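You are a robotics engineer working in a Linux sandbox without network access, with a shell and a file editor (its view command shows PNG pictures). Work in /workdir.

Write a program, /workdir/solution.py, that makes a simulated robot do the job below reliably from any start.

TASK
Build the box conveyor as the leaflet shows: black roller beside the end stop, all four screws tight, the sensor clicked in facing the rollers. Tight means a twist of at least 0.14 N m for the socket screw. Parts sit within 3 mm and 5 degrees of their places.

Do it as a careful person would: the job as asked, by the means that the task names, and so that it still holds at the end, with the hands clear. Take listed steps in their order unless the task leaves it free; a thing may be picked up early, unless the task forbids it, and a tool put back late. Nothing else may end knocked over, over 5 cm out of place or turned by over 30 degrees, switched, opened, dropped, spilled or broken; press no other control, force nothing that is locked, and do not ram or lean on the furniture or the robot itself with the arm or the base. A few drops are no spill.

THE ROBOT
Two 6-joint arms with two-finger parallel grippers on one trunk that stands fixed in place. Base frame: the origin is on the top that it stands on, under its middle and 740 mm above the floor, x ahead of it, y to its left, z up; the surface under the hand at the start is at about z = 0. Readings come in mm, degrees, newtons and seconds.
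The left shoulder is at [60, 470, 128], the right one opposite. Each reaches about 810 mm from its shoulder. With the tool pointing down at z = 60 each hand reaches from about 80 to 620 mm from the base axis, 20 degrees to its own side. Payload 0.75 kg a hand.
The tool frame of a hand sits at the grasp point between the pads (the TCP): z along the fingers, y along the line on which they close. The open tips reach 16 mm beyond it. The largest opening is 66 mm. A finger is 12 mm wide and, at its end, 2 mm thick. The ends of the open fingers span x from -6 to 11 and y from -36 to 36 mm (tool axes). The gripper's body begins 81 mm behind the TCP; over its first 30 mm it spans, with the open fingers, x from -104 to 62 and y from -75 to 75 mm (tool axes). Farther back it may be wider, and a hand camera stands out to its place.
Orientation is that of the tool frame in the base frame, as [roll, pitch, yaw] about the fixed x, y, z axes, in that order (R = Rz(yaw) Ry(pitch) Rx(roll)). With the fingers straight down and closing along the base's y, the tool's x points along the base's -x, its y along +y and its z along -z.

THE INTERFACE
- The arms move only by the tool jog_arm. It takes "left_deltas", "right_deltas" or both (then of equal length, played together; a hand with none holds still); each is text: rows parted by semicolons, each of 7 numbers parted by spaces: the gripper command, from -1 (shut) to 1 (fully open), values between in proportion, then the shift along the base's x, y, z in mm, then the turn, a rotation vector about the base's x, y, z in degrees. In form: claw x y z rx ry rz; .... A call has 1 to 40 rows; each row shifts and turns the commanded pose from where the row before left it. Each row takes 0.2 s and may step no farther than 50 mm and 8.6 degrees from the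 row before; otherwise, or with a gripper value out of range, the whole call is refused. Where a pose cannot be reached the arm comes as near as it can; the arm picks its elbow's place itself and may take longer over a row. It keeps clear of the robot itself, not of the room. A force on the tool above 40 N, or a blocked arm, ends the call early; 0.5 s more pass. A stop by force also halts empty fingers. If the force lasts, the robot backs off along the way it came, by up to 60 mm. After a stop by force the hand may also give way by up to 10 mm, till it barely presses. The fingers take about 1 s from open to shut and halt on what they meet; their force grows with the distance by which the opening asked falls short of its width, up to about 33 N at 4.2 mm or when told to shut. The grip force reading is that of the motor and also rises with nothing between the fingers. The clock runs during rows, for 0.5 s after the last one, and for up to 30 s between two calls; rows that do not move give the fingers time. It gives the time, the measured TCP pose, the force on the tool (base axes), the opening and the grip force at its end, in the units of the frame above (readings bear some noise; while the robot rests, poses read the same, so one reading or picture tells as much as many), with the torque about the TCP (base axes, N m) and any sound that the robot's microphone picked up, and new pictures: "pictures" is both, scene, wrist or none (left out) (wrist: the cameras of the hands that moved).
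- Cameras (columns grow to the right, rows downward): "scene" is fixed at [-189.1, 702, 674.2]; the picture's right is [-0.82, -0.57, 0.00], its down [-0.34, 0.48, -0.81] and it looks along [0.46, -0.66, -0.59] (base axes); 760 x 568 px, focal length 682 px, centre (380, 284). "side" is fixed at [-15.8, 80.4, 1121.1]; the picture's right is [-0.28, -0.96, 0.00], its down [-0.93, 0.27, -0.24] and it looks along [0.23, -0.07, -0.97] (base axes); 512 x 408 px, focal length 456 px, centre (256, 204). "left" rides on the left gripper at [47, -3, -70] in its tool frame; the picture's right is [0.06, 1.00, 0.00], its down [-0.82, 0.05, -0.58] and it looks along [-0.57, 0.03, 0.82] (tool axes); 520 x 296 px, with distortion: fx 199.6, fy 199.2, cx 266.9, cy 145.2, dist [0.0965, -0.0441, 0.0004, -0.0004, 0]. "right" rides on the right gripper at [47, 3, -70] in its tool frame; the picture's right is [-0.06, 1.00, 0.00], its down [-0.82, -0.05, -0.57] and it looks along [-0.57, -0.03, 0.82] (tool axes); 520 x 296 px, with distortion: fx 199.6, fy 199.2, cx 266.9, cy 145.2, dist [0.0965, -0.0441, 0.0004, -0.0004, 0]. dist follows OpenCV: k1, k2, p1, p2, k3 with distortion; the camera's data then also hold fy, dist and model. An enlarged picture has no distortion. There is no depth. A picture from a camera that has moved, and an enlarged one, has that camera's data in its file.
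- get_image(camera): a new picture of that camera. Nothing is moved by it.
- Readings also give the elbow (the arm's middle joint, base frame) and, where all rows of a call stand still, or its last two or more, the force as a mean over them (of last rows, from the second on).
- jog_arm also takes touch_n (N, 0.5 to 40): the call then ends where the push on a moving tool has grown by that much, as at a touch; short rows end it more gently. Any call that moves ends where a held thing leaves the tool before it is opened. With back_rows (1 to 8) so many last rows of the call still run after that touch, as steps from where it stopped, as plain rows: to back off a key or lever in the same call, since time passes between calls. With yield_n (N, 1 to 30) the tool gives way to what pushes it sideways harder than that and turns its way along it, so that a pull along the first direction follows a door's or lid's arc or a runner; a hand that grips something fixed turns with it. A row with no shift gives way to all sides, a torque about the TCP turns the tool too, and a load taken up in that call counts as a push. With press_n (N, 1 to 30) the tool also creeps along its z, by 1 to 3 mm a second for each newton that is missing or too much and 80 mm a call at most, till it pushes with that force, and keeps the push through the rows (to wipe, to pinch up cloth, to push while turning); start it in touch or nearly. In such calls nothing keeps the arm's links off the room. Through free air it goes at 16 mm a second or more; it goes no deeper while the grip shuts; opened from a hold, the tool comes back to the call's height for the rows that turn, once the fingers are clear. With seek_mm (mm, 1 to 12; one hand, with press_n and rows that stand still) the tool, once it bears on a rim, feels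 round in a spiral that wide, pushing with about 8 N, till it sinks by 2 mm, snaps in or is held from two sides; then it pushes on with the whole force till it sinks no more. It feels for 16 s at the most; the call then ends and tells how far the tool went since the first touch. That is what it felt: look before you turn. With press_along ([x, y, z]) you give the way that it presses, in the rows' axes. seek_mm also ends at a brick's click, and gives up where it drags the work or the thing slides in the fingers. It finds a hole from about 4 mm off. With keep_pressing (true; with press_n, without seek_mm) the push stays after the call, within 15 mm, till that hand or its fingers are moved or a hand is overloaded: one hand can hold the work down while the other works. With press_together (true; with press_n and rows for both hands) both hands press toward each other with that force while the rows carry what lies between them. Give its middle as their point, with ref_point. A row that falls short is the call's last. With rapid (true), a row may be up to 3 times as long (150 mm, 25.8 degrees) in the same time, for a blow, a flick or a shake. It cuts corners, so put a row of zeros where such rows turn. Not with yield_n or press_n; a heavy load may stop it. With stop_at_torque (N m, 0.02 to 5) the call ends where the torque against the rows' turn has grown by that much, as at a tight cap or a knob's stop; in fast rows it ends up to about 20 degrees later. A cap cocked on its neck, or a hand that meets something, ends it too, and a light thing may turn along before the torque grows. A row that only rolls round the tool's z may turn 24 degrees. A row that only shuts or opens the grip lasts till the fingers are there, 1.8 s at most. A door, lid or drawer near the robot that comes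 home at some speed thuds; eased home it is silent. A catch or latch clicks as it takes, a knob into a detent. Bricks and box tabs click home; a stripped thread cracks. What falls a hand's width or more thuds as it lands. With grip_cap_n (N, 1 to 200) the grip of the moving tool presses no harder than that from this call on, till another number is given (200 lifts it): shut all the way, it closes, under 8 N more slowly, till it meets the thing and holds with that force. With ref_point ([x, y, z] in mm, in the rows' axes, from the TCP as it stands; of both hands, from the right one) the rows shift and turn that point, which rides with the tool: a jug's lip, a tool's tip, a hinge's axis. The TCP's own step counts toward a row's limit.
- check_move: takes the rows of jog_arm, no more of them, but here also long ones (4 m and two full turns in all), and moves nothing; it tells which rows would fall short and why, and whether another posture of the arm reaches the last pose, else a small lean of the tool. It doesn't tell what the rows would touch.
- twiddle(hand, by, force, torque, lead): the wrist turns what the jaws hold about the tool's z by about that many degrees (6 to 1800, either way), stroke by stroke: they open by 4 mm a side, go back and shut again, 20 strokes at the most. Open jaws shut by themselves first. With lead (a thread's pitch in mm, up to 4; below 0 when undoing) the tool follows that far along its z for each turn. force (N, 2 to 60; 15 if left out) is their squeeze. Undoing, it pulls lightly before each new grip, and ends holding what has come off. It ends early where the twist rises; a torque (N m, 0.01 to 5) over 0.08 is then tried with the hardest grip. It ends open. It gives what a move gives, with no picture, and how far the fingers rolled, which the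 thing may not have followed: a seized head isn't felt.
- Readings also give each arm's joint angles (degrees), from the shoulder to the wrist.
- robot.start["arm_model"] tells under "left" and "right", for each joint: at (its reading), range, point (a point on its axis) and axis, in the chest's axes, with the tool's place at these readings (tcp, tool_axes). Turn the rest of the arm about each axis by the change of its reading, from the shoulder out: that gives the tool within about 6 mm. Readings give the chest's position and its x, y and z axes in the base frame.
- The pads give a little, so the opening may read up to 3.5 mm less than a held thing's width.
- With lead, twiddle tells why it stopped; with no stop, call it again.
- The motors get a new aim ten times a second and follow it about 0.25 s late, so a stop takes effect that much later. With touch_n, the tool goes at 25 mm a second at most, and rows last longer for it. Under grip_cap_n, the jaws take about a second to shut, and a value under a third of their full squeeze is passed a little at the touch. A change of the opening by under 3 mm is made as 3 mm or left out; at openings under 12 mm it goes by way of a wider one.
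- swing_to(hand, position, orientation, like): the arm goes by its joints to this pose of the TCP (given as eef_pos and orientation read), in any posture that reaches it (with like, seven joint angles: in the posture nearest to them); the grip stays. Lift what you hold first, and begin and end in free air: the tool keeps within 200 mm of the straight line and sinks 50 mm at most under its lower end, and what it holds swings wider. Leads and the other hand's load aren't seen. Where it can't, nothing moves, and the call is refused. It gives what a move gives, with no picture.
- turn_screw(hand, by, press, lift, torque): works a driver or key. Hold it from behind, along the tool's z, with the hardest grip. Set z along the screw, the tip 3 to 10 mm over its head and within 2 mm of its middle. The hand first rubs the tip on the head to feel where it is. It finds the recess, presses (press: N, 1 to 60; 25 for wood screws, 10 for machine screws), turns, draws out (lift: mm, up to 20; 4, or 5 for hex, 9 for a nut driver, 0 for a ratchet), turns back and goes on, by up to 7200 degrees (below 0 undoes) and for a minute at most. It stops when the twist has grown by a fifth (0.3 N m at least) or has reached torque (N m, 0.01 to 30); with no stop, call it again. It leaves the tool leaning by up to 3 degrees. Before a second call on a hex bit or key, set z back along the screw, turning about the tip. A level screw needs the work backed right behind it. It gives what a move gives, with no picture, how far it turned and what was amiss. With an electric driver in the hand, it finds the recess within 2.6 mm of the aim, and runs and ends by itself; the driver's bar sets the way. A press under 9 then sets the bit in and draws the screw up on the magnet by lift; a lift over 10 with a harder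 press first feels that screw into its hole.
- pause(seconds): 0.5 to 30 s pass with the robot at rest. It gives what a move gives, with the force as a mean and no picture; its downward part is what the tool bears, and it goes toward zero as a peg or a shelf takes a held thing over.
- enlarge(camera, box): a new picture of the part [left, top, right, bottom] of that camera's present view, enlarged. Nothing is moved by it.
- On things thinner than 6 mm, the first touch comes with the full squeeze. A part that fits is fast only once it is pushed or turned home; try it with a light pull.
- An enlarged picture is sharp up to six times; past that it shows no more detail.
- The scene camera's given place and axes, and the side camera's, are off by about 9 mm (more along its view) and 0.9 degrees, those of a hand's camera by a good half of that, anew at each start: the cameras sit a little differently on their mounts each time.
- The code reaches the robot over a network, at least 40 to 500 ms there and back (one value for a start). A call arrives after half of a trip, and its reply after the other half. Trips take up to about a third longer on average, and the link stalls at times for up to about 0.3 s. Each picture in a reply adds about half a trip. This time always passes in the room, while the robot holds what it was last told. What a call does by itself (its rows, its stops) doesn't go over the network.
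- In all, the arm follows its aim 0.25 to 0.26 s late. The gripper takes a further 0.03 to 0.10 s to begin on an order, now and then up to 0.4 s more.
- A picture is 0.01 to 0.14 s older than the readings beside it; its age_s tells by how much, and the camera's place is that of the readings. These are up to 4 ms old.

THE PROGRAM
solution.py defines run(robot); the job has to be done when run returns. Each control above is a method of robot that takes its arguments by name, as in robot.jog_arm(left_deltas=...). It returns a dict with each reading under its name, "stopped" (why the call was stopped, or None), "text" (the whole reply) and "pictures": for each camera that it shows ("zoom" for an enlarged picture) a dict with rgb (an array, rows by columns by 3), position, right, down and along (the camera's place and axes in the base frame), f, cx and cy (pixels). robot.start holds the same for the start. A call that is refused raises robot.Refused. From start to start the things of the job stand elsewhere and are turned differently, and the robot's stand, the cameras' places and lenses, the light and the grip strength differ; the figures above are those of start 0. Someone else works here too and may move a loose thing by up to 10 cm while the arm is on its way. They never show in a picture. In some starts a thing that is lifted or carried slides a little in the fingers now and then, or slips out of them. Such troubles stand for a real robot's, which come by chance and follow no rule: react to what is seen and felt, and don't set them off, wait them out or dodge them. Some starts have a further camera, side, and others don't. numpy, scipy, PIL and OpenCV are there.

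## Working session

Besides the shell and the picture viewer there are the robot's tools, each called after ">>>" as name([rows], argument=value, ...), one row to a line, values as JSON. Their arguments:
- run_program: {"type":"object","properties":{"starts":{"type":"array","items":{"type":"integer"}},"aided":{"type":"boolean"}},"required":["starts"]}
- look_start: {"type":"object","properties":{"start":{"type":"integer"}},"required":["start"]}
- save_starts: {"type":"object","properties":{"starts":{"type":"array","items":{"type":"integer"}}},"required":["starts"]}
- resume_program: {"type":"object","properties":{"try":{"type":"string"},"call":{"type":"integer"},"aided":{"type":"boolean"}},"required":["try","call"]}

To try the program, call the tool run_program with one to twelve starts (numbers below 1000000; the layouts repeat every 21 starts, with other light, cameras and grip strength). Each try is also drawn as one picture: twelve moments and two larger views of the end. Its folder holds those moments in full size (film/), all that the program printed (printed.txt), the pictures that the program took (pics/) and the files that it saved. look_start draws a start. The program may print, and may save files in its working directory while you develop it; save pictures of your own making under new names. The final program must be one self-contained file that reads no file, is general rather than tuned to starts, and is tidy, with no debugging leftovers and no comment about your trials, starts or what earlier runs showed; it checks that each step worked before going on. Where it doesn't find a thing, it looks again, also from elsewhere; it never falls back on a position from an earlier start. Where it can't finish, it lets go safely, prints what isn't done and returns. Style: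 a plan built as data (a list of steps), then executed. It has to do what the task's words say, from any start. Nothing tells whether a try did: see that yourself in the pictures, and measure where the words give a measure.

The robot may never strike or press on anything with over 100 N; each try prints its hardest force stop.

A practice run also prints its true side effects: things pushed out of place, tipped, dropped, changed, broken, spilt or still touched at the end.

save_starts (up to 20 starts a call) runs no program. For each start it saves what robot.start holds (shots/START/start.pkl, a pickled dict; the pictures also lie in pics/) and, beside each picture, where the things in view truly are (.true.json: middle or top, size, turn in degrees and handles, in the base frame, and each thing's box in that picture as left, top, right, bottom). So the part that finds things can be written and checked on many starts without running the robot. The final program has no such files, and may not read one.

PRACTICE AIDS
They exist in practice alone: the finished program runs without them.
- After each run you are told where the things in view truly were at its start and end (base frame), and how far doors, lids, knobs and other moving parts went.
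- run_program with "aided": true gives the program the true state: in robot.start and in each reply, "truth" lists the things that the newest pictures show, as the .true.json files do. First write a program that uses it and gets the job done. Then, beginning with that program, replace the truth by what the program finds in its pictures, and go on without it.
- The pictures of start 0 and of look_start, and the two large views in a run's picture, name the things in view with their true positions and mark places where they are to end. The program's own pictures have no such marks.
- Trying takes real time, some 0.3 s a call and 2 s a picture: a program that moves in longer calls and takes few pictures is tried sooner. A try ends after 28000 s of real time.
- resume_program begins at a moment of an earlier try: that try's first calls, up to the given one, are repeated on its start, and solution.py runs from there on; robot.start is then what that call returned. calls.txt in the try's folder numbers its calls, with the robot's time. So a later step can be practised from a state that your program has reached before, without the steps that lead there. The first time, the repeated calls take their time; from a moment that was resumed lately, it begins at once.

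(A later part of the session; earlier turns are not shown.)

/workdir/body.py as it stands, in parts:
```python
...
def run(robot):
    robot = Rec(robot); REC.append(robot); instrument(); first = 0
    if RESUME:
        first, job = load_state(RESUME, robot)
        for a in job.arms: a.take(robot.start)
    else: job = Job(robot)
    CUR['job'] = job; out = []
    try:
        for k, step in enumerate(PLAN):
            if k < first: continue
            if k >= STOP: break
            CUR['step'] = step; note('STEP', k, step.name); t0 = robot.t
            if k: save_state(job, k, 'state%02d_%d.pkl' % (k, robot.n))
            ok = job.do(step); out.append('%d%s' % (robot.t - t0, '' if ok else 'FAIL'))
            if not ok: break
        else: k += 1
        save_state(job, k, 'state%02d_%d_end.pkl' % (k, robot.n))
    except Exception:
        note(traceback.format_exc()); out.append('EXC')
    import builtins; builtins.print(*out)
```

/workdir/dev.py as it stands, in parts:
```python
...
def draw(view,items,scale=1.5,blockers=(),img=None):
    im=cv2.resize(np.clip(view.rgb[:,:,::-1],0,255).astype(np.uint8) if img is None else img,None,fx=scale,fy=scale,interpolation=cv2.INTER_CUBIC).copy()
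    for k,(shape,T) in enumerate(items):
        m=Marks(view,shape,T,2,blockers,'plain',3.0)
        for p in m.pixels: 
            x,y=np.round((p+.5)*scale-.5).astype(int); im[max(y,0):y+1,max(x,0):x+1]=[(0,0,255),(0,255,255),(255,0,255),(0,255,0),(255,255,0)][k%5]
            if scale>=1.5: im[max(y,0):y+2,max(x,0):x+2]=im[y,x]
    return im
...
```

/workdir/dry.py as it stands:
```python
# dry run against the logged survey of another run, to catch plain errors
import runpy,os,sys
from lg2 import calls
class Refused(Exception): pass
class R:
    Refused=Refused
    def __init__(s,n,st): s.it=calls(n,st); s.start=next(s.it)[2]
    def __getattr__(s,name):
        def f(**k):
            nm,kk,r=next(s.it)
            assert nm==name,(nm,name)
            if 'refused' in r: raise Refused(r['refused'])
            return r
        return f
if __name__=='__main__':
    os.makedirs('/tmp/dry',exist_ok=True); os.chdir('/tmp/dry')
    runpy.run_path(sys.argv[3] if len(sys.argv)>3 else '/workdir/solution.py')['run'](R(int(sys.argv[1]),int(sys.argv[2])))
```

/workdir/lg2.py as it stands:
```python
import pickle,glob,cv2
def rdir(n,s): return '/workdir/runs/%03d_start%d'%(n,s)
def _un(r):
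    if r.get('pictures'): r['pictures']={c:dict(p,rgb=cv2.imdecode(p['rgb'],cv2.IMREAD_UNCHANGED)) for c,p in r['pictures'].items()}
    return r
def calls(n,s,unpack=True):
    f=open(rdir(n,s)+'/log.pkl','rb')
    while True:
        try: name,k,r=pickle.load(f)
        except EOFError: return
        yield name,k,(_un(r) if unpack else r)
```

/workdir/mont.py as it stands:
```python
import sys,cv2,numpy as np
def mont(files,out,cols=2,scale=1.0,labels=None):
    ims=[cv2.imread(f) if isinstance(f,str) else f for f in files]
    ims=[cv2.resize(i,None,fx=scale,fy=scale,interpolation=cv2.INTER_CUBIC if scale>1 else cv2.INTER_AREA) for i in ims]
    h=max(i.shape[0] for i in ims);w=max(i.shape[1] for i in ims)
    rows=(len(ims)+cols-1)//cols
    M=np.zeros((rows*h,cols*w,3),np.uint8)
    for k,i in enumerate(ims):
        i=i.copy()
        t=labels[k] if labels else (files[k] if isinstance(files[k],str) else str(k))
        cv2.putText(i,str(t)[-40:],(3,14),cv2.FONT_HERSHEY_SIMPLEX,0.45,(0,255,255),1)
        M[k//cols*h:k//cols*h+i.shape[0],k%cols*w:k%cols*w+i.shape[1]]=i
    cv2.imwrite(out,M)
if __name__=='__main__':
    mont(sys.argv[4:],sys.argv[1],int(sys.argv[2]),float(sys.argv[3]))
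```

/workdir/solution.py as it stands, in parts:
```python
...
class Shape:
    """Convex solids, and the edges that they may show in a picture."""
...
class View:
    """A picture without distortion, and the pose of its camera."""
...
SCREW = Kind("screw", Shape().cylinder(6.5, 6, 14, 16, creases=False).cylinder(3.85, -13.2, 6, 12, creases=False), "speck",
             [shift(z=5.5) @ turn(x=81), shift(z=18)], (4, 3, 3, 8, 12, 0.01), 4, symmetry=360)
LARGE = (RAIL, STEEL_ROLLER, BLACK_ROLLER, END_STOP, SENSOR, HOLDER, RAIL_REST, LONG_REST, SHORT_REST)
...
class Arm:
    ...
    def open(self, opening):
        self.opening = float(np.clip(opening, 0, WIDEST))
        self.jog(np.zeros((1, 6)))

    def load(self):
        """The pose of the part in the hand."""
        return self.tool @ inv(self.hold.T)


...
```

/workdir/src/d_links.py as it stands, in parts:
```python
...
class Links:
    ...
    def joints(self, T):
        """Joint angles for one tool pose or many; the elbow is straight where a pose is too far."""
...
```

```bash
cd /workdir && sed -n '24,92p' runs/015_start5/notes.txt | cut -c1-170
```

```text
43 89s    move r tool 299.6 -400.4 218.3 gap 66.0 F 12 2 6 
45 93s    move r tool 390.2 -399.2 208.5 gap 66.0 F -13 -3 -5 
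46 93s   search rail 20 ['456 -51 19', '516 -49 19']
46 93s   search steel roller 20 ['419 244 20', '248 274 22', '246 222 14', '365 489 14', '250 323 14', '419 295 18']
46 93s   search black roller 20 ['407 197 22']
46 93s   search end stop 20 ['291 -316 16']
46 93s   search sensor 20 ['379 -378 11']
46 93s   search rail 20 ['457 -50 18', '516 -48 19']
46 93s   search steel roller 20 ['411 250 31', '248 273 22', '245 224 13', '366 493 14', '250 324 14', '419 296 21']
46 93s   search black roller 20 ['406 198 23']
46 93s   search end stop 20 ['291 -315 16']
46 93s   search sensor 20 ['379 -377 11']
46 93s   search screw 20 ['164 -179 15', '167 -217 14', '280 -410 6', '273 -506 6']
46 93s STEP 1 clear the frame
46 93s STEP 2 seat steel roller 1
46 93s  plan left steel roller 365.6 493.3 13.5 cost 5 tilt 24 hold 2 0 9 0 156 0 open 42.12 spot False
47 125s    open l 42.12 gap 42.0
48 127s    move r tool 300.5 -410.8 232.7 gap 66.0 F 13 2 6 
49 130s    move l tool 389.8 488.1 56.3 gap 42.0 F -13 0 2 
51 130s   confirm False steel roller 365.6 493.3 13.5 fits scr:0.41/21/0.0 scr:0.41/21/0.0 ste:0.49/241/1.0
51 130s !! seat steel roller 1: the steel roller is not where it was
52 132s    move l tool 391.2 488.4 85.1 gap 42.0 F 0 -0 -9 
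53 134s    open l 66.00 gap 66.0
54 136s    move l tool 378.8 381.8 215.5 gap 66.0 F 15 -4 6 
56 140s    move l tool 284.5 413.3 218.2 gap 66.0 F 12 -2 4 
57 140s   search steel roller 2 ['411 250 31', '248 273 21', '246 224 13', '250 324 14', '419 296 21']
58 145s    move l tool 305.6 389.8 212.6 gap 66.0 F -13 3 -8 
59 145s   search steel roller 3 ['411 250 31', '248 273 22', '246 224 13', '250 324 14', '419 296 21']
60 150s    move l tool 279.9 401.6 217.5 gap 66.0 F 9 -2 4 
61 150s   search steel roller 4 ['411 250 31', '248 273 22', '246 224 13', '250 324 14', '419 296 21']
62 155s    move l tool 330.9 147.1 227.4 gap 66.0 F -10 13 -8 
63 155s   search steel roller 5 ['411 250 31', '248 272 22', '246 224 13', '250 324 14', '419 296 20']
64 160s    move l tool 344.6 141.7 215.0 gap 66.0 F -12 16 -9 
65 160s   search steel roller 6 ['411 250 31', '248 272 22', '246 224 13', '250 324 14', '419 296 20']
66 168s    move l tool 385.5 125.4 213.5 gap 66.0 F -12 16 -7 
67 168s   search steel roller 7 ['411 251 31', '248 272 22', '245 224 13', '250 324 14', '419 295 19']
68 172s    move l tool 238.2 139.6 219.1 gap 66.0 F 12 -15 4 
69 172s   search steel roller 8 ['411 251 31', '248 273 22', '245 224 13', '250 324 14', '419 295 18']
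70 178s    move l tool 199.6 135.8 216.2 gap 66.0 F 8 -16 6 
71 178s   search steel roller 9 ['411 251 31', '248 272 22', '245 224 13', '250 324 14', '419 295 18']
72 185s    move l tool 187.1 118.6 214.2 gap 66.0 F -3 14 -6 
73 185s   search steel roller 10 ['411 251 31', '248 272 22', '246 224 13', '250 324 14', '419 295 18']
74 187s    open r 66.00 gap 66.0
75 191s    move l tool 300.3 410.4 231.1 gap 66.0 F 12 -4 7 
76 196s    move r tool 362.2 -123.8 203.1 gap 66.0 F -14 -18 -10 
77 196s   search steel roller 11 ['411 251 31', '248 272 22', '246 224 13', '250 324 14', '419 295 18']
78 203s    move r tool 366.1 -132.3 216.0 gap 66.0 F -18 -20 -11 
79 203s   search steel roller 12 ['411 251 31', '248 272 22', '246 224 13', '250 324 14', '419 295 18']
80 206s    move r tool 212.1 -114.8 218.8 gap 66.0 F 9 16 7 
81 206s   search steel roller 13 ['411 251 31', '248 272 22', '246 224 13', '250 324 14', '419 295 18']
82 211s    move r tool 321.3 -149.5 233.2 gap 66.0 F -12 -13 -10 
83 211s   search steel roller 14 ['411 251 31', '248 272 22', '246 224 13', '250 324 14', '419 295 18']
84 215s    move r tool 233.9 -146.8 219.5 gap 66.0 F 12 14 4 
85 215s   search steel roller 15 ['411 251 31', '248 272 22', '246 224 13', '250 324 14', '419 295 18']
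86 220s    move r tool 206.8 -163.8 216.4 gap 66.0 F 8 14 6 
87 220s   search steel roller 16 ['411 251 31', '248 272 22', '246 224 13', '250 324 14', '419 295 18']
88 226s    move r tool 314.5 -395.0 216.8 gap 66.0 F 12 3 3 
89 226s   search steel roller 17 ['411 251 31', '248 272 22', '246 224 13', '250 324 14', '419 295 18']
90 231s    move r tool 283.6 -395.2 217.2 gap 66.0 F 12 2 8 
91 231s   search steel roller 18 ['411 251 31', '248 272 22', '246 224 13', '250 324 14', '419 295 18']
92 239s    move r tool 321.4 -409.2 209.5 gap 66.0 F -10 -1 -5 
93 239s   search steel roller 19 ['411 251 31', '248 272 22', '246 224 13', '250 324 14', '419 295 18']
94 244s    move r tool 399.0 -415.2 213.9 gap 66.0 F -14 -2 -6 
95 244s   search steel roller 20 ['411 251 31', '248 272 22', '246 224 13', '250 324 14', '419 295 18']
95 244s   search steel roller 20 ['411 251 31', '248 272 22', '246 224 13', '250 324 14', '419 295 18']
95 244s  plan left steel roller 247.8 272.4 21.9 cost 5 tilt 23 hold 2 0 9 0 156 0 open 42.12 spot False
96 250s    open l 42.12 gap 42.0
97 252s    move r tool 300.3 -411.2 231.3 gap 66.0 F 12 2 5 
98 259s    move l tool 226.3 275.8 67.2 gap 42.0 F 1 -1 8 
```

```bash
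cd /workdir && cp solution.py runs/015_start5/src.py && sed -i "s/^    robot = Rec(robot); REC.append(robot); instrument(); first = 0/    robot = Rec(robot); REC.append(robot); instrument(); first = 0\n    open('src.py', 'w').write(open(__file__).read())/" body.py && cat > rp.py <<'E'
# replay a run with its own source; dump every refine call (inputs and result) at the wanted call numbers
import sys,os,runpy,pickle,numpy as np
from dry import R
from lg2 import rdir
class Done(BaseException): pass
n,st=int(sys.argv[1]),int(sys.argv[2]); want=[tuple(map(int,(a.split('-')*2)[:2])) for a in sys.argv[3:]]
os.makedirs('/tmp/dry%d'%st,exist_ok=True); os.chdir('/tmp/dry%d'%st)
G={'__name__':'sol','__file__':rdir(n,st)+'/src.py'}; exec(compile(open(G['__file__']).read(),'src.py','exec'),G)
f0=G['refine']; out=[]
def refine(kind,views,guess,cover,blockers,start=None,**k):
    f=f0(kind,views,guess,cover,blockers,start,**k); c=G['REC'][0].n
    if c>max(b for a,b in want): raise Done
    if any(a<=c<=b for a,b in want):
        out.append(dict(call=c,kind=kind.name,length=kind.length,rows=list(kind.shape.rows),solids=list(kind.shape.solids),guess=guess,cover=cover,blockers=blockers,start=start,T=f.T,share=f.share,count=f.count,fill=f.fill,
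            views=[dict(rgb=v.rgb,f=v.f,centre=v.centre,T=v.T,blind=v.blind,tool=v.tool) for v in views]))
    return f
G['refine']=refine; G['save_state']=lambda *a:None
try: G['run'](R(n,st))
except Done: pass
pickle.dump(out,open('/workdir/fits.pkl','wb')); print([(i,o['call'],o['kind'][:3],round(float(o['share']),2)) for i,o in enumerate(out)])
E
cat > fv.py <<'E'
from dev import *
def load_fits():
    F=pickle.load(open('/workdir/fits.pkl','rb'))
    for o in F:
        vs=[]
        for d in o['views']:
            v=View(dict(rgb=d['rgb'],f=d['f'],cx=d['centre'][0]+.5,cy=d['centre'][1]+.5),d['T']); v.blind=d['blind']; v.tool=d['tool']; vs.append(v)
        o['views']=vs; o['shape']=Shape(); o['shape'].rows=o['rows']; o['shape'].solids=o['solids']
        o['K']={(k.name,round(k.length)):k for k in LARGE+(SCREW,)}.get((o['kind'],round(o['length'])))
    return F
def show(F,idx,out='/workdir/v/a.png',cols=3,gain=1.0):
    ims=[];lab=[]
    for i in idx:
        o=F[i]
        for v in o['views']:
            img=np.clip(v.rgb[...,::-1]*gain,0,255).astype(np.uint8); img[v.blind]=img[v.blind]//2+(30,0,0)
            im=draw(v,[(o['shape'],o['T']),(o['shape'],o['guess'])][::-1],1,o['blockers'],img)
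            k=min(520/im.shape[1],300/im.shape[0]); ims.append(im if k>=1 else cv2.resize(im,None,fx=k,fy=k,interpolation=cv2.INTER_AREA)); lab.append('%d c%d %s %.2f'%(i,o['call'],o['kind'],o['share']))
    mont(ims,out,cols,1,lab)
if __name__=='__main__':
    import sys; F=load_fits(); show(F,list(map(int,sys.argv[1:])) or range(len(F)))
E
python3 rp.py 15 5 51 99-102; python3 fv.py; grep -v "search\|move" runs/015_start5/notes.txt | sed -n '9,40p' | cut -c1-150
```

```text
[(0, 51, 'ste', 0.49), (1, 100, 'ste', 0.65), (2, 100, 'ste', 0.65)]
51 130s !! seat steel roller 1: the steel roller is not where it was
53 134s    open l 66.00 gap 66.0
74 187s    open r 66.00 gap 66.0
95 244s  plan left steel roller 247.8 272.4 21.9 cost 5 tilt 23 hold 2 0 9 0 156 0 open 42.12 spot False
96 250s    open l 42.12 gap 42.0
100 259s   confirm True steel roller 242.9 274.5 14.5 fits ste:0.78/109/0.0 ste:0.65/218/1.0 ste:0.65/211/1.0
101 261s    open l 66.00 gap 66.0
122 317s    open r 66.00 gap 66.0
143 370s  plan left steel roller 364.7 492.1 13.6 cost 5 tilt 24 hold 2 0 9 0 156 0 open 42.12 spot False
144 376s    open l 42.12 gap 42.0
147 379s   confirm False steel roller 364.7 492.1 13.6 fits ste:0.73/72/0.0 ste:0.40/114/1.0 ste:0.53/242/1.0
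147 379s !! seat steel roller 1: the steel roller is not where it was
149 382s    open l 66.00 gap 66.0
170 432s    open r 66.00 gap 66.0
191 489s  plan left steel roller 412.2 250.9 30.8 cost 5 tilt 17 hold 2 0 9 0 156 0 open 42.12 spot False
192 494s    open l 42.12 gap 42.0
195 501s   confirm True steel roller 416.3 250.1 13.4 fits ste:0.75/41/0.0 ste:0.77/202/1.0 ste:0.77/202/1.0
196 504s    open l 66.00 gap 66.0
217 566s    open r 66.00 gap 66.0
238 624s  plan left steel roller 418.6 295.3 17.6 cost 6 tilt 17 hold 2 0 9 0 156 0 open 42.12 spot False
239 630s    open l 42.12 gap 42.0
242 633s   confirm True steel roller 427.4 294.0 23.3 fits ste:0.64/101/0.0 ste:0.68/255/1.0 ste:0.69/257/1.0
243 635s    open l 66.00 gap 66.0
264 693s    open r 66.00 gap 66.0
285 747s  plan left steel roller 427.5 293.1 23.0 cost 5 tilt 21 hold 2 0 9 0 156 0 open 42.12 spot False
286 752s    open l 42.12 gap 42.0
289 756s   confirm True steel roller 428.9 293.8 22.1 fits ste:0.63/104/0.0 ste:0.75/181/1.0 ste:0.75/190/1.0
292 758s   confirm True steel roller 429.6 293.4 21.9 fits ste:0.75/190/1.0 ste:0.70/180/1.0 ste:0.77/235/1.0
298 765s    open l 0 gap 26.6
304 779s   measure False seat -4.1 6.0 45.7 ends 0.6 -0.0 -0.7 hold 8.9 -0.7 3.4 -0.4 157.5 -0.9 fits ste:0.74/390/0.9 fra:0.49/363/1.0
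308 782s   measure True seat -0.2 -0.8 24.7 ends 0.3 -0.0 -1.7 hold 9.5 -0.7 3.2 -0.1 156.5 -0.8 fits ste:0.77/347/0.9 fra:0.65/292/1.0
317 794s   measure True seat -0.2 0.3 3.0 ends 0.1 -0.0 -2.1 hold 6.6 -0.4 4.0 0.4 153.8 1.6 fits ste:0.72/362/1.0 fra:0.80/344/1.0
```

View /workdir/v/a.png

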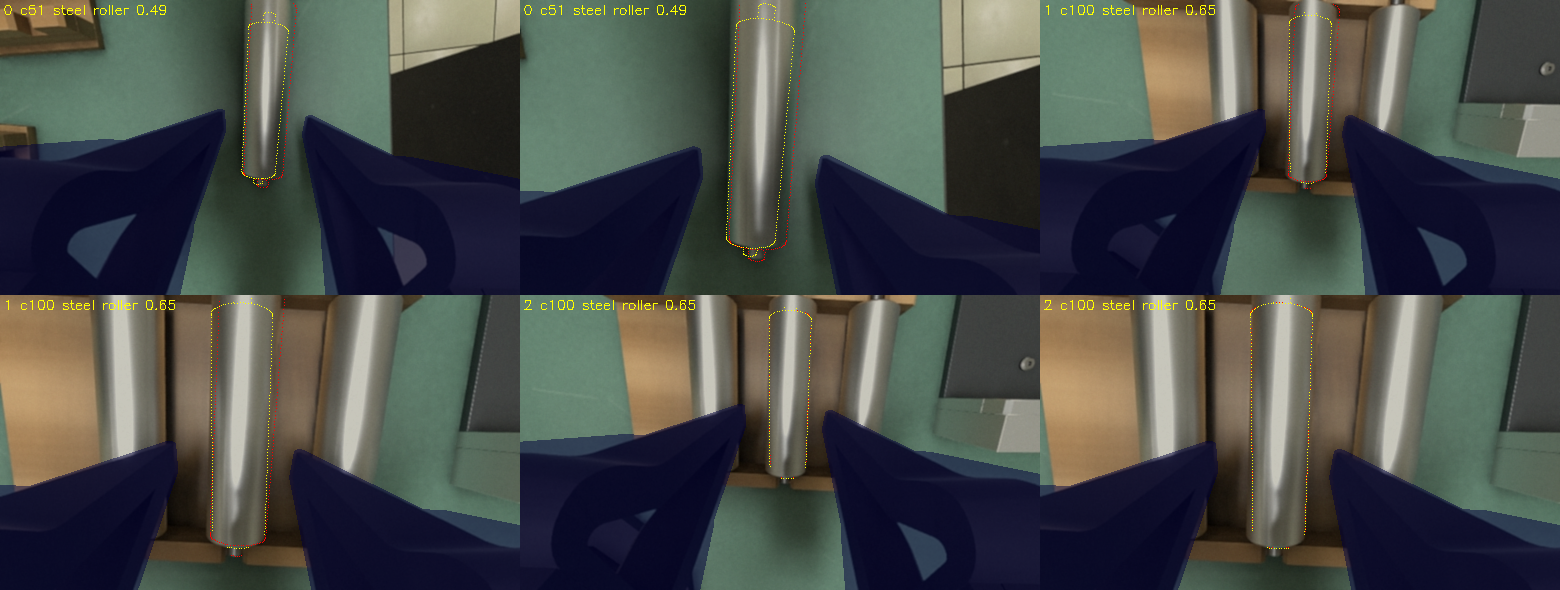

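```bash
cd /workdir && awk '$1>=292 && $1<=345' runs/015_start5/notes.txt | grep -v search | cut -c1-150 | head -44; python3 rp.py 15 5 304-322; python3 fv.py 2 3 4 5
```

```text
292 758s   confirm True steel roller 429.6 293.4 21.9 fits ste:0.75/190/1.0 ste:0.70/180/1.0 ste:0.77/235/1.0
293 760s    move l tool 437.2 292.6 34.8 gap 42.0 F -1 -0 2 
294 761s    move l tool 437.4 292.4 38.1 gap 42.0 F -13 6 -2 
295 762s    move l tool 438.4 291.5 37.7 gap 42.0 F -8 4 1 
296 763s    move l tool 434.7 292.0 31.8 gap 42.0 F 3 -1 6 
297 764s    move l tool 434.1 292.1 29.2 gap 42.0 F 3 -3 5 
298 765s    open l 0 gap 26.6
299 767s    move l tool 434.7 291.9 69.4 gap 26.6 F -1 -0 -10 
301 779s    move l seat -1.7 1.1 40.4 ends 0.6 -0.1 -2.2 gap 26.6 F 1 -4 5 
304 779s   measure False seat -4.1 6.0 45.7 ends 0.6 -0.0 -0.7 hold 8.9 -0.7 3.4 -0.4 157.5 -0.9 fits ste:0.74/390/0.9 fra:0.49/363/1.0
305 782s    move l seat -0.7 0.0 27.9 ends 0.0 -0.0 -0.4 gap 26.6 F 2 -5 5 
308 782s   measure True seat -0.2 -0.8 24.7 ends 0.3 -0.0 -1.7 hold 9.5 -0.7 3.2 -0.1 156.5 -0.8 fits ste:0.77/347/0.9 fra:0.65/292/1.0
309 784s    move l seat 0.9 -0.1 22.3 ends 0.1 -0.0 0.1 gap 26.6 F 8 -28 -1 
310 785s    move l seat -0.5 -0.6 25.0 ends -0.1 -0.0 -0.2 gap 26.6 F -0 3 -9 
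311 786s    move l seat -0.5 1.4 20.4 ends -0.3 -0.0 0.2 gap 26.6 F 3 -12 7 
312 788s    move l seat -1.9 2.3 11.2 ends -0.6 -0.0 0.1 gap 26.6 F 2 -9 4 
313 792s    move l seat -1.9 2.8 10.4 ends -0.3 -0.0 0.3 gap 26.6 F 7 -22 -2 
314 794s    move l seat -1.3 2.7 5.8 ends -0.0 -0.0 0.8 gap 26.6 F 2 -1 5 
317 794s   measure True seat -0.2 0.3 3.0 ends 0.1 -0.0 -2.1 hold 6.6 -0.4 4.0 0.4 153.8 1.6 fits ste:0.72/362/1.0 fra:0.80/344/1.0
318 798s    move l seat 0.8 0.8 31.0 ends 0.1 -0.0 0.1 gap 26.6 F 1 -7 -9 
319 800s    move l seat -0.1 -0.2 52.6 ends 0.1 -0.0 0.2 gap 26.6 F -6 30 -5 
322 800s   measure True seat 0.3 10.1 56.1 ends 0.3 -0.0 0.7 hold 17.1 -0.3 6.3 0.1 154.2 1.7 fits ste:0.64/393/1.0 fra:0.76/400/1.0
323 804s    move l seat -0.8 0.6 27.8 ends 0.2 -0.0 0.1 gap 26.6 F 2 -9 5 
326 804s   measure True seat -1.1 -7.8 27.5 ends 0.1 -0.0 0.6 hold 9.6 -0.7 2.9 0.3 154.8 0.8 fits ste:0.79/368/1.0 fra:0.79/238/1.0
327 807s    move l seat -0.1 -0.7 26.6 ends -0.2 -0.0 -0.1 gap 26.6 F -8 30 -3 
328 808s    move l seat -0.9 1.9 18.6 ends -0.3 -0.0 0.3 gap 26.6 F 2 -3 6 
329 809s    move l seat -0.8 2.2 6.4 ends -0.2 -0.0 0.3 gap 26.6 F 0 0 2 
330 811s    move l seat -0.4 2.0 3.3 ends -0.0 -0.0 0.6 gap 26.6 F 4 -12 11 
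333 811s   measure True seat -0.1 1.9 2.2 ends 0.2 -0.0 -1.2 hold 9.0 -0.5 3.9 0.5 152.8 0.6 fits ste:0.75/370/1.0 fra:0.81/306/1.0
334 814s    move l seat 0.5 0.6 27.1 ends 0.1 -0.0 -0.1 gap 26.6 F -0 2 -9 
335 815s    move l seat 0.8 0.1 45.0 ends 0.0 -0.0 0.0 gap 26.6 F 0 1 -9 
338 815s   measure True seat 0.8 0.1 47.0 ends -0.2 -0.0 0.9 hold 9.7 -0.3 2.0 0.6 153.7 0.4 fits ste:0.82/366/0.9 fra:0.82/356/1.0
339 818s    move l seat -1.4 -1.2 24.6 ends -0.2 -0.0 -0.1 gap 26.6 F 1 -10 1 
342 818s   measure True seat -1.2 -1.0 24.1 ends -0.0 -0.0 -2.1 hold 9.5 -0.2 2.4 0.7 151.6 0.5 fits ste:0.77/357/0.9 fra:0.80/317/1.0
343 821s    move l seat -0.7 0.4 26.2 ends 0.2 -0.0 -0.3 gap 26.6 F 3 -16 1 
344 822s    move l seat 0.2 -0.6 27.3 ends 0.2 -0.0 0.1 gap 26.6 F 4 -10 -6 
345 824s    move l seat -0.4 0.9 16.7 ends -0.0 -0.0 0.3 gap 26.6 F 3 -17 4 
[(0, 304, 'ste', 0.74), (1, 304, 'fra', 0.49), (2, 308, 'ste', 0.77), (3, 308, 'fra', 0.65), (4, 317, 'ste', 0.71), (5, 317, 'ste', 0.71), (6, 317, 'ste', 0.72), (7, 317, 'ste', 0.71), (8, 317, 'ste', 0.72), (9, 317, 'ste', 0.71), (10, 317, 'ste', 0.71), (11, 317, 'ste', 0.72), (12, 317, 'ste', 0.72), (13, 317, 'ste', 0.72), (14, 317, 'ste', 0.72), (15, 317, 'ste', 0.72), (16, 317, 'ste', 0.71), (17, 317, 'ste', 0.71), (18, 317, 'ste', 0.72), (19, 317, 'ste', 0.71), (20, 317, 'ste', 0.72), (21, 317, 'ste', 0.71), (22, 317, 'ste', 0.72), (23, 317, 'fra', 0.8), (24, 322, 'ste', 0.48), (25, 322, 'ste', 0.48), (26, 322, 'ste', 0.48), (27, 322, 'ste', 0.47), (28, 322, 'ste', 0.54), (29, 322, 'ste', 0.54), (30, 322, 'ste', 0.53), (31, 322, 'ste', 0.46), (32, 322, 'ste', 0.41), (33, 322, 'ste', 0.41), (34, 322, 'ste', 0.47), (35, 322, 'ste', 0.48), (36, 322, 'ste', 0.39), (37, 322, 'ste', 0.55), (38, 322, 'ste', 0.54), (39, 322, 'ste',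 0.54), (40, 322, 'ste', 0.54), (41, 322, 'ste', 0.54), (42, 322, 'ste', 0.64), (43, 322, 'fra', 0.76)]
```

View /workdir/v/a.png

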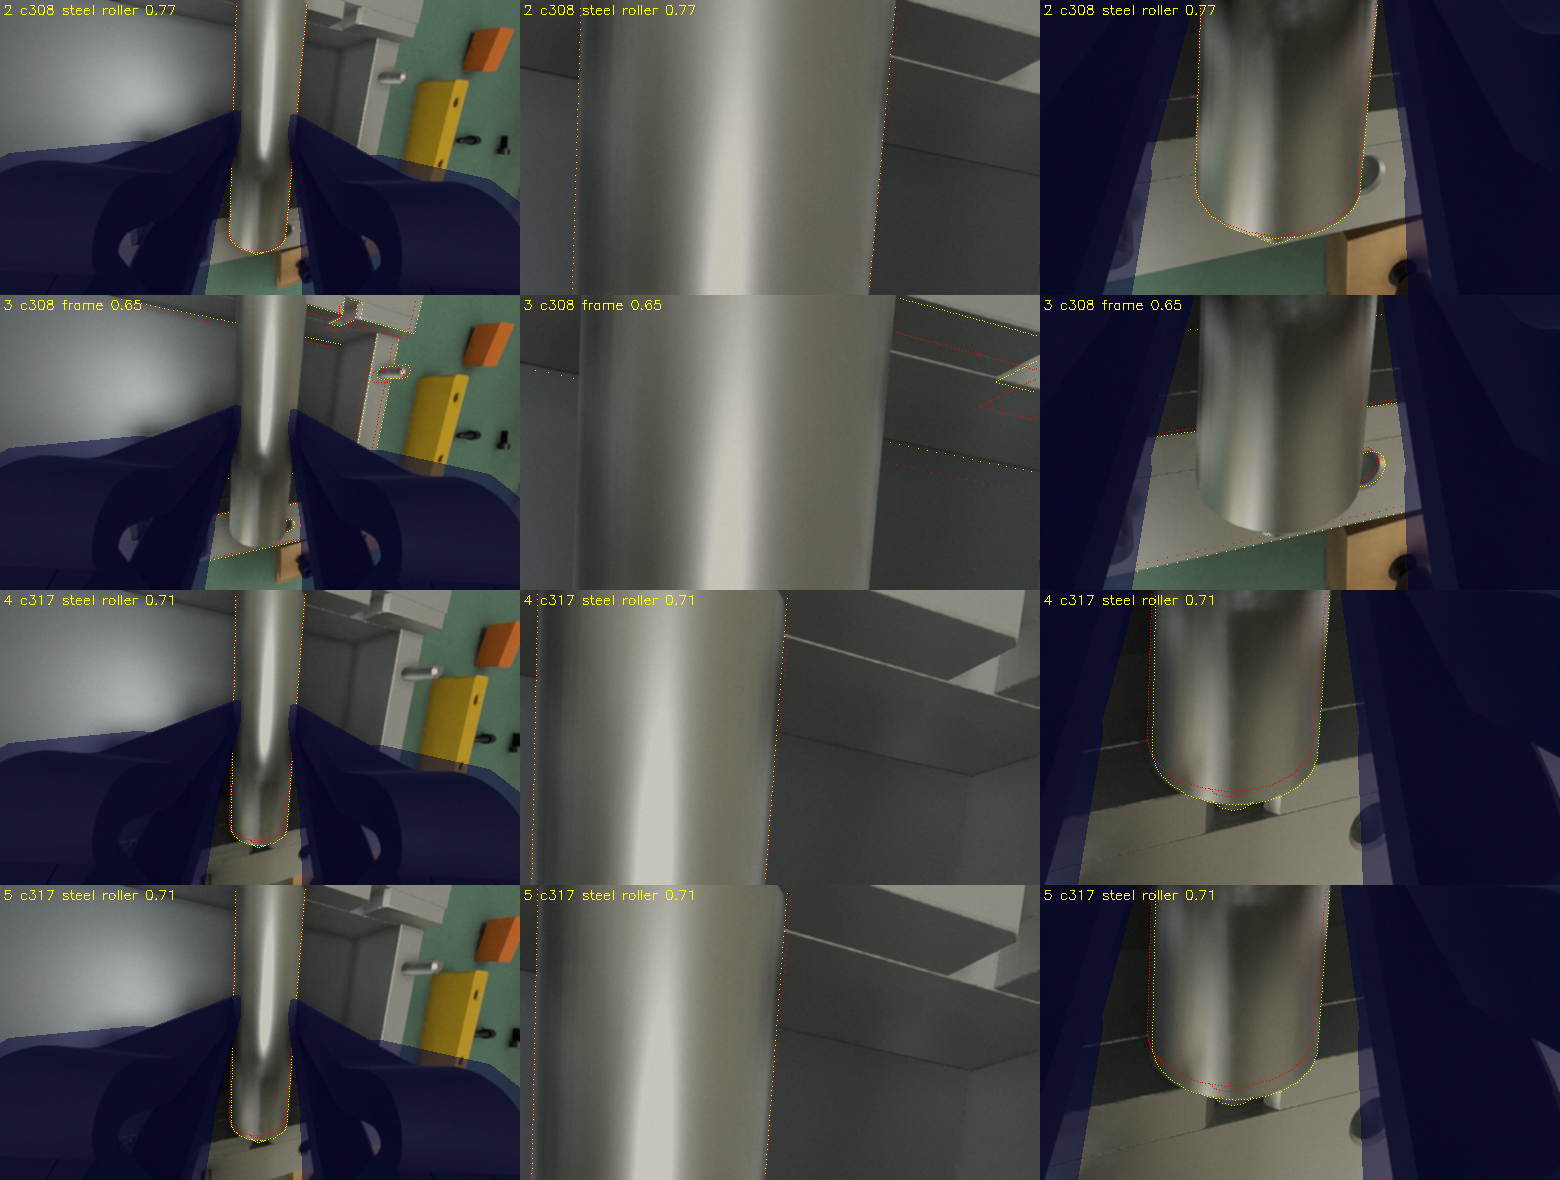

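```bash
cd /workdir && cat > rq.py <<'E'
import sys,os,numpy as np
from dry import R
from lg2 import rdir
np.set_printoptions(precision=2,suppress=True,linewidth=200,sign=' ',floatmode='fixed')
class Done(BaseException): pass
n,st,a,b=map(int,sys.argv[1:5])
os.makedirs('/tmp/dry%d'%st,exist_ok=True); os.chdir('/tmp/dry%d'%st)
G={'__name__':'sol','__file__':rdir(n,st)+'/src.py'}; exec(compile(open(G['__file__']).read(),'src.py','exec'),G)
f0=G['Arm'].follow; D=[]
def follow(s,joints,*x,**k):
    q0,l0=s.q.copy(),s.lead.copy(); r=f0(s,joints,*x,**k); c=G['REC'][0].n
    D.append((c,s.side,q0,l0,np.array(joints),s.q.copy(),s.lead.copy(),k.get('free',True)))
    if c>b: raise Done
    if c>=a: print(c,'want',joints[-1]-q0,'err',s.q-joints[-1],'lead0',l0)
    return r
G['Arm'].follow=follow; G['save_state']=lambda *a:None
try: G['run'](R(n,st))
except Done: pass
print(D[-1][2]); import pickle; pickle.dump(D,open('/workdir/follow.pkl','wb'))
E
python3 rq.py 15 5 290 346
```

```text
290 want [ 0.31 -0.45  3.82 -0.39 -3.71 -0.03] err [-0.08  0.50 -0.39  0.08  0.36  0.41] lead0 [-0.15  1.00 -0.35 -0.13  0.20  0.18]
293 want [-0.01  0.10  2.35 -0.22 -2.43 -0.35] err [ 0.19 -0.14  0.64 -0.25 -0.68 -0.03] lead0 [ 0.15 -1.00  0.35 -0.13 -0.20  0.18]
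294 want [-0.19  0.14 -0.64  0.25  0.68  0.03] err [ 0.07 -0.16  0.05 -0.04  0.18 -0.16] lead0 [ 0.15  1.00  0.35 -0.13 -0.20 -0.18]
295 want [-0.07  0.16 -0.05  0.04 -0.18  0.16] err [-0.07 -0.20  0.09  0.15 -0.28 -0.24] lead0 [-0.15  1.00 -0.35  0.13  0.20 -0.18]
296 want [-0.00  0.27  1.36 -0.19 -1.24  0.28] err [-0.03 -0.15 -0.21 -0.04  0.41  0.22] lead0 [-0.15  1.00 -0.35  0.13 -0.20  0.18]
297 want [ 0.03  0.15  0.21  0.04 -0.41 -0.22] err [ 0.01 -0.06  0.20 -0.16 -0.11  0.19] lead0 [-0.15  1.00  0.35 -0.13 -0.20  0.18]
299 want [-0.03 -3.41 -3.36  0.03  6.73 -0.56] err [ 0.00  0.73 -0.35  0.07  0.10  0.05] lead0 [ 0.15  1.00  0.35 -0.13 -0.20 -0.18]
301 want [-50.62  11.95 -22.74  25.96 -35.03 104.96] err [ 0.81  1.81 -3.51 -3.31  3.60  3.63] lead0 [ 0.15 -1.00 -0.35 -0.13  0.20 -0.18]
305 want [-0.88  0.21  3.72  2.00 -4.80 -3.83] err [ 0.16 -0.11 -0.02 -0.64  0.19  0.43] lead0 [-0.15  1.00  0.35  0.13 -0.20 -0.18]
309 want [-0.47 -0.48  1.22  2.50 -1.21 -1.94] err [-0.05  0.36  0.20  0.24 -0.59 -0.19] lead0 [-0.15  1.00  0.35  0.13 -0.20 -0.18]
310 want [ 0.05 -0.36 -0.20 -0.24  0.59  0.19] err [-0.05  0.27 -0.33 -0.11  0.53  0.06] lead0 [-0.15 -1.00  0.35  0.13 -0.20 -0.18]
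311 want [ 0.06  0.31  1.36  0.53 -2.02 -0.80] err [ 0.04 -0.25 -0.34  0.24  0.56 -0.16] lead0 [ 0.15 -1.00 -0.35 -0.13  0.20  0.18]
312 want [-0.03  0.73  1.03  0.08 -1.64 -0.39] err [ 0.19 -0.68  0.79  0.40 -0.45 -0.82] lead0 [ 0.11  1.25  0.69 -0.11 -0.76 -0.02]
313 want [-0.19  0.68 -0.79 -0.40  0.45  0.82] err [ 0.20 -0.44  0.44  0.42 -0.13 -0.38] lead0 [-0.04  1.68 -0.44 -0.59  0.25  0.64]
314 want [-0.19  1.14  0.39  0.03 -1.28 -0.37] err [ 0.11 -1.19  0.90  0.84 -0.49 -0.35] lead0 [-0.35 -0.56 -0.09 -0.29 -0.07  0.20]
318 want [-0.67 -2.67 -0.07  2.18  1.50 -0.87] err [ 0.04  0.33 -0.06  0.16 -0.31 -0.02] lead0 [-0.26  2.19 -0.55 -1.00  0.29  0.17]
319 want [ -0.90   7.68 -19.09  -1.76  19.70   8.85] err [-0.04 -0.84  0.36  0.05 -0.10  0.00] lead0 [-0.15 -1.00 -0.35  0.13  0.20 -0.18]
323 want [-0.79  0.39  4.46  0.28 -3.42 -2.92] err [ 0.07 -0.29  0.52  0.03 -0.27  0.19] lead0 [-0.15  1.00 -0.35 -0.13  0.20  0.18]
327 want [ 0.88  1.83 -3.61 -1.08  1.94  1.86] err [-0.05 -0.04  0.02 -0.08  0.09 -0.20] lead0 [-0.15  1.00  0.35  0.13 -0.20 -0.18]
328 want [ 0.05  0.37  1.42  0.35 -1.71 -0.56] err [ 0.09 -0.22 -0.00  0.32  0.16 -0.22] lead0 [ 0.15  1.00 -0.35 -0.13  0.20  0.18]
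329 want [-0.08  0.54  0.95 -0.11 -1.31 -0.34] err [ 0.13 -0.18  0.77  0.45 -0.74 -0.45] lead0 [ 0.06  1.22  0.35 -0.19 -0.36  0.04]
330 want [-0.12  0.68  0.37 -0.16 -0.75 -0.28] err [ 0.03 -0.70  0.37  0.62 -0.12 -0.14] lead0 [-0.25  1.18 -0.42 -0.58  0.54  0.38]
334 want [-0.65 -0.87 -4.01  0.79  5.00  1.37] err [ 0.03  0.93 -0.63  0.01  0.15  0.18] lead0 [-0.18  1.70 -0.02 -0.69 -0.08  0.05]
335 want [-0.04 -1.12 -1.32 -0.31  1.78  0.80] err [-0.04  0.40 -0.66  0.03  0.32  0.13] lead0 [-0.15 -1.00 -0.35  0.13  0.20  0.18]
339 want [ 0.33  0.17  3.10 -0.65 -2.98 -0.80] err [-0.07 -0.38  1.27  0.11 -0.69 -0.70] lead0 [-0.15 -1.00 -0.35 -0.13  0.20  0.18]
343 want [-0.58 -0.03  0.39  2.54 -0.47 -1.18] err [ 0.15  0.08 -0.29 -0.49  0.38  0.73] lead0 [ 0.15  1.00  0.35 -0.13 -0.20 -0.18]
344 want [-0.15 -0.08  0.29  0.49 -0.38 -0.73] err [-0.10  0.04 -0.19  0.12  0.23  0.19] lead0 [-0.15  1.00  0.35  0.13 -0.20 -0.18]
345 want [ 0.11  0.37  1.48  0.19 -1.73 -1.04] err [ 0.02 -0.40  0.75  0.41 -0.62 -0.43] lead0 [-0.15 -1.00  0.35  0.13 -0.20 -0.18]
346 want [-0.01  0.77  0.10 -0.17 -0.46 -0.19] err [ 0.12 -0.75  0.81  0.42 -0.63 -0.51] lead0 [ 0.13  1.40 -0.40 -0.28  0.42  0.25]
[-77.25  63.34  36.07  31.41  64.95  91.98]
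```

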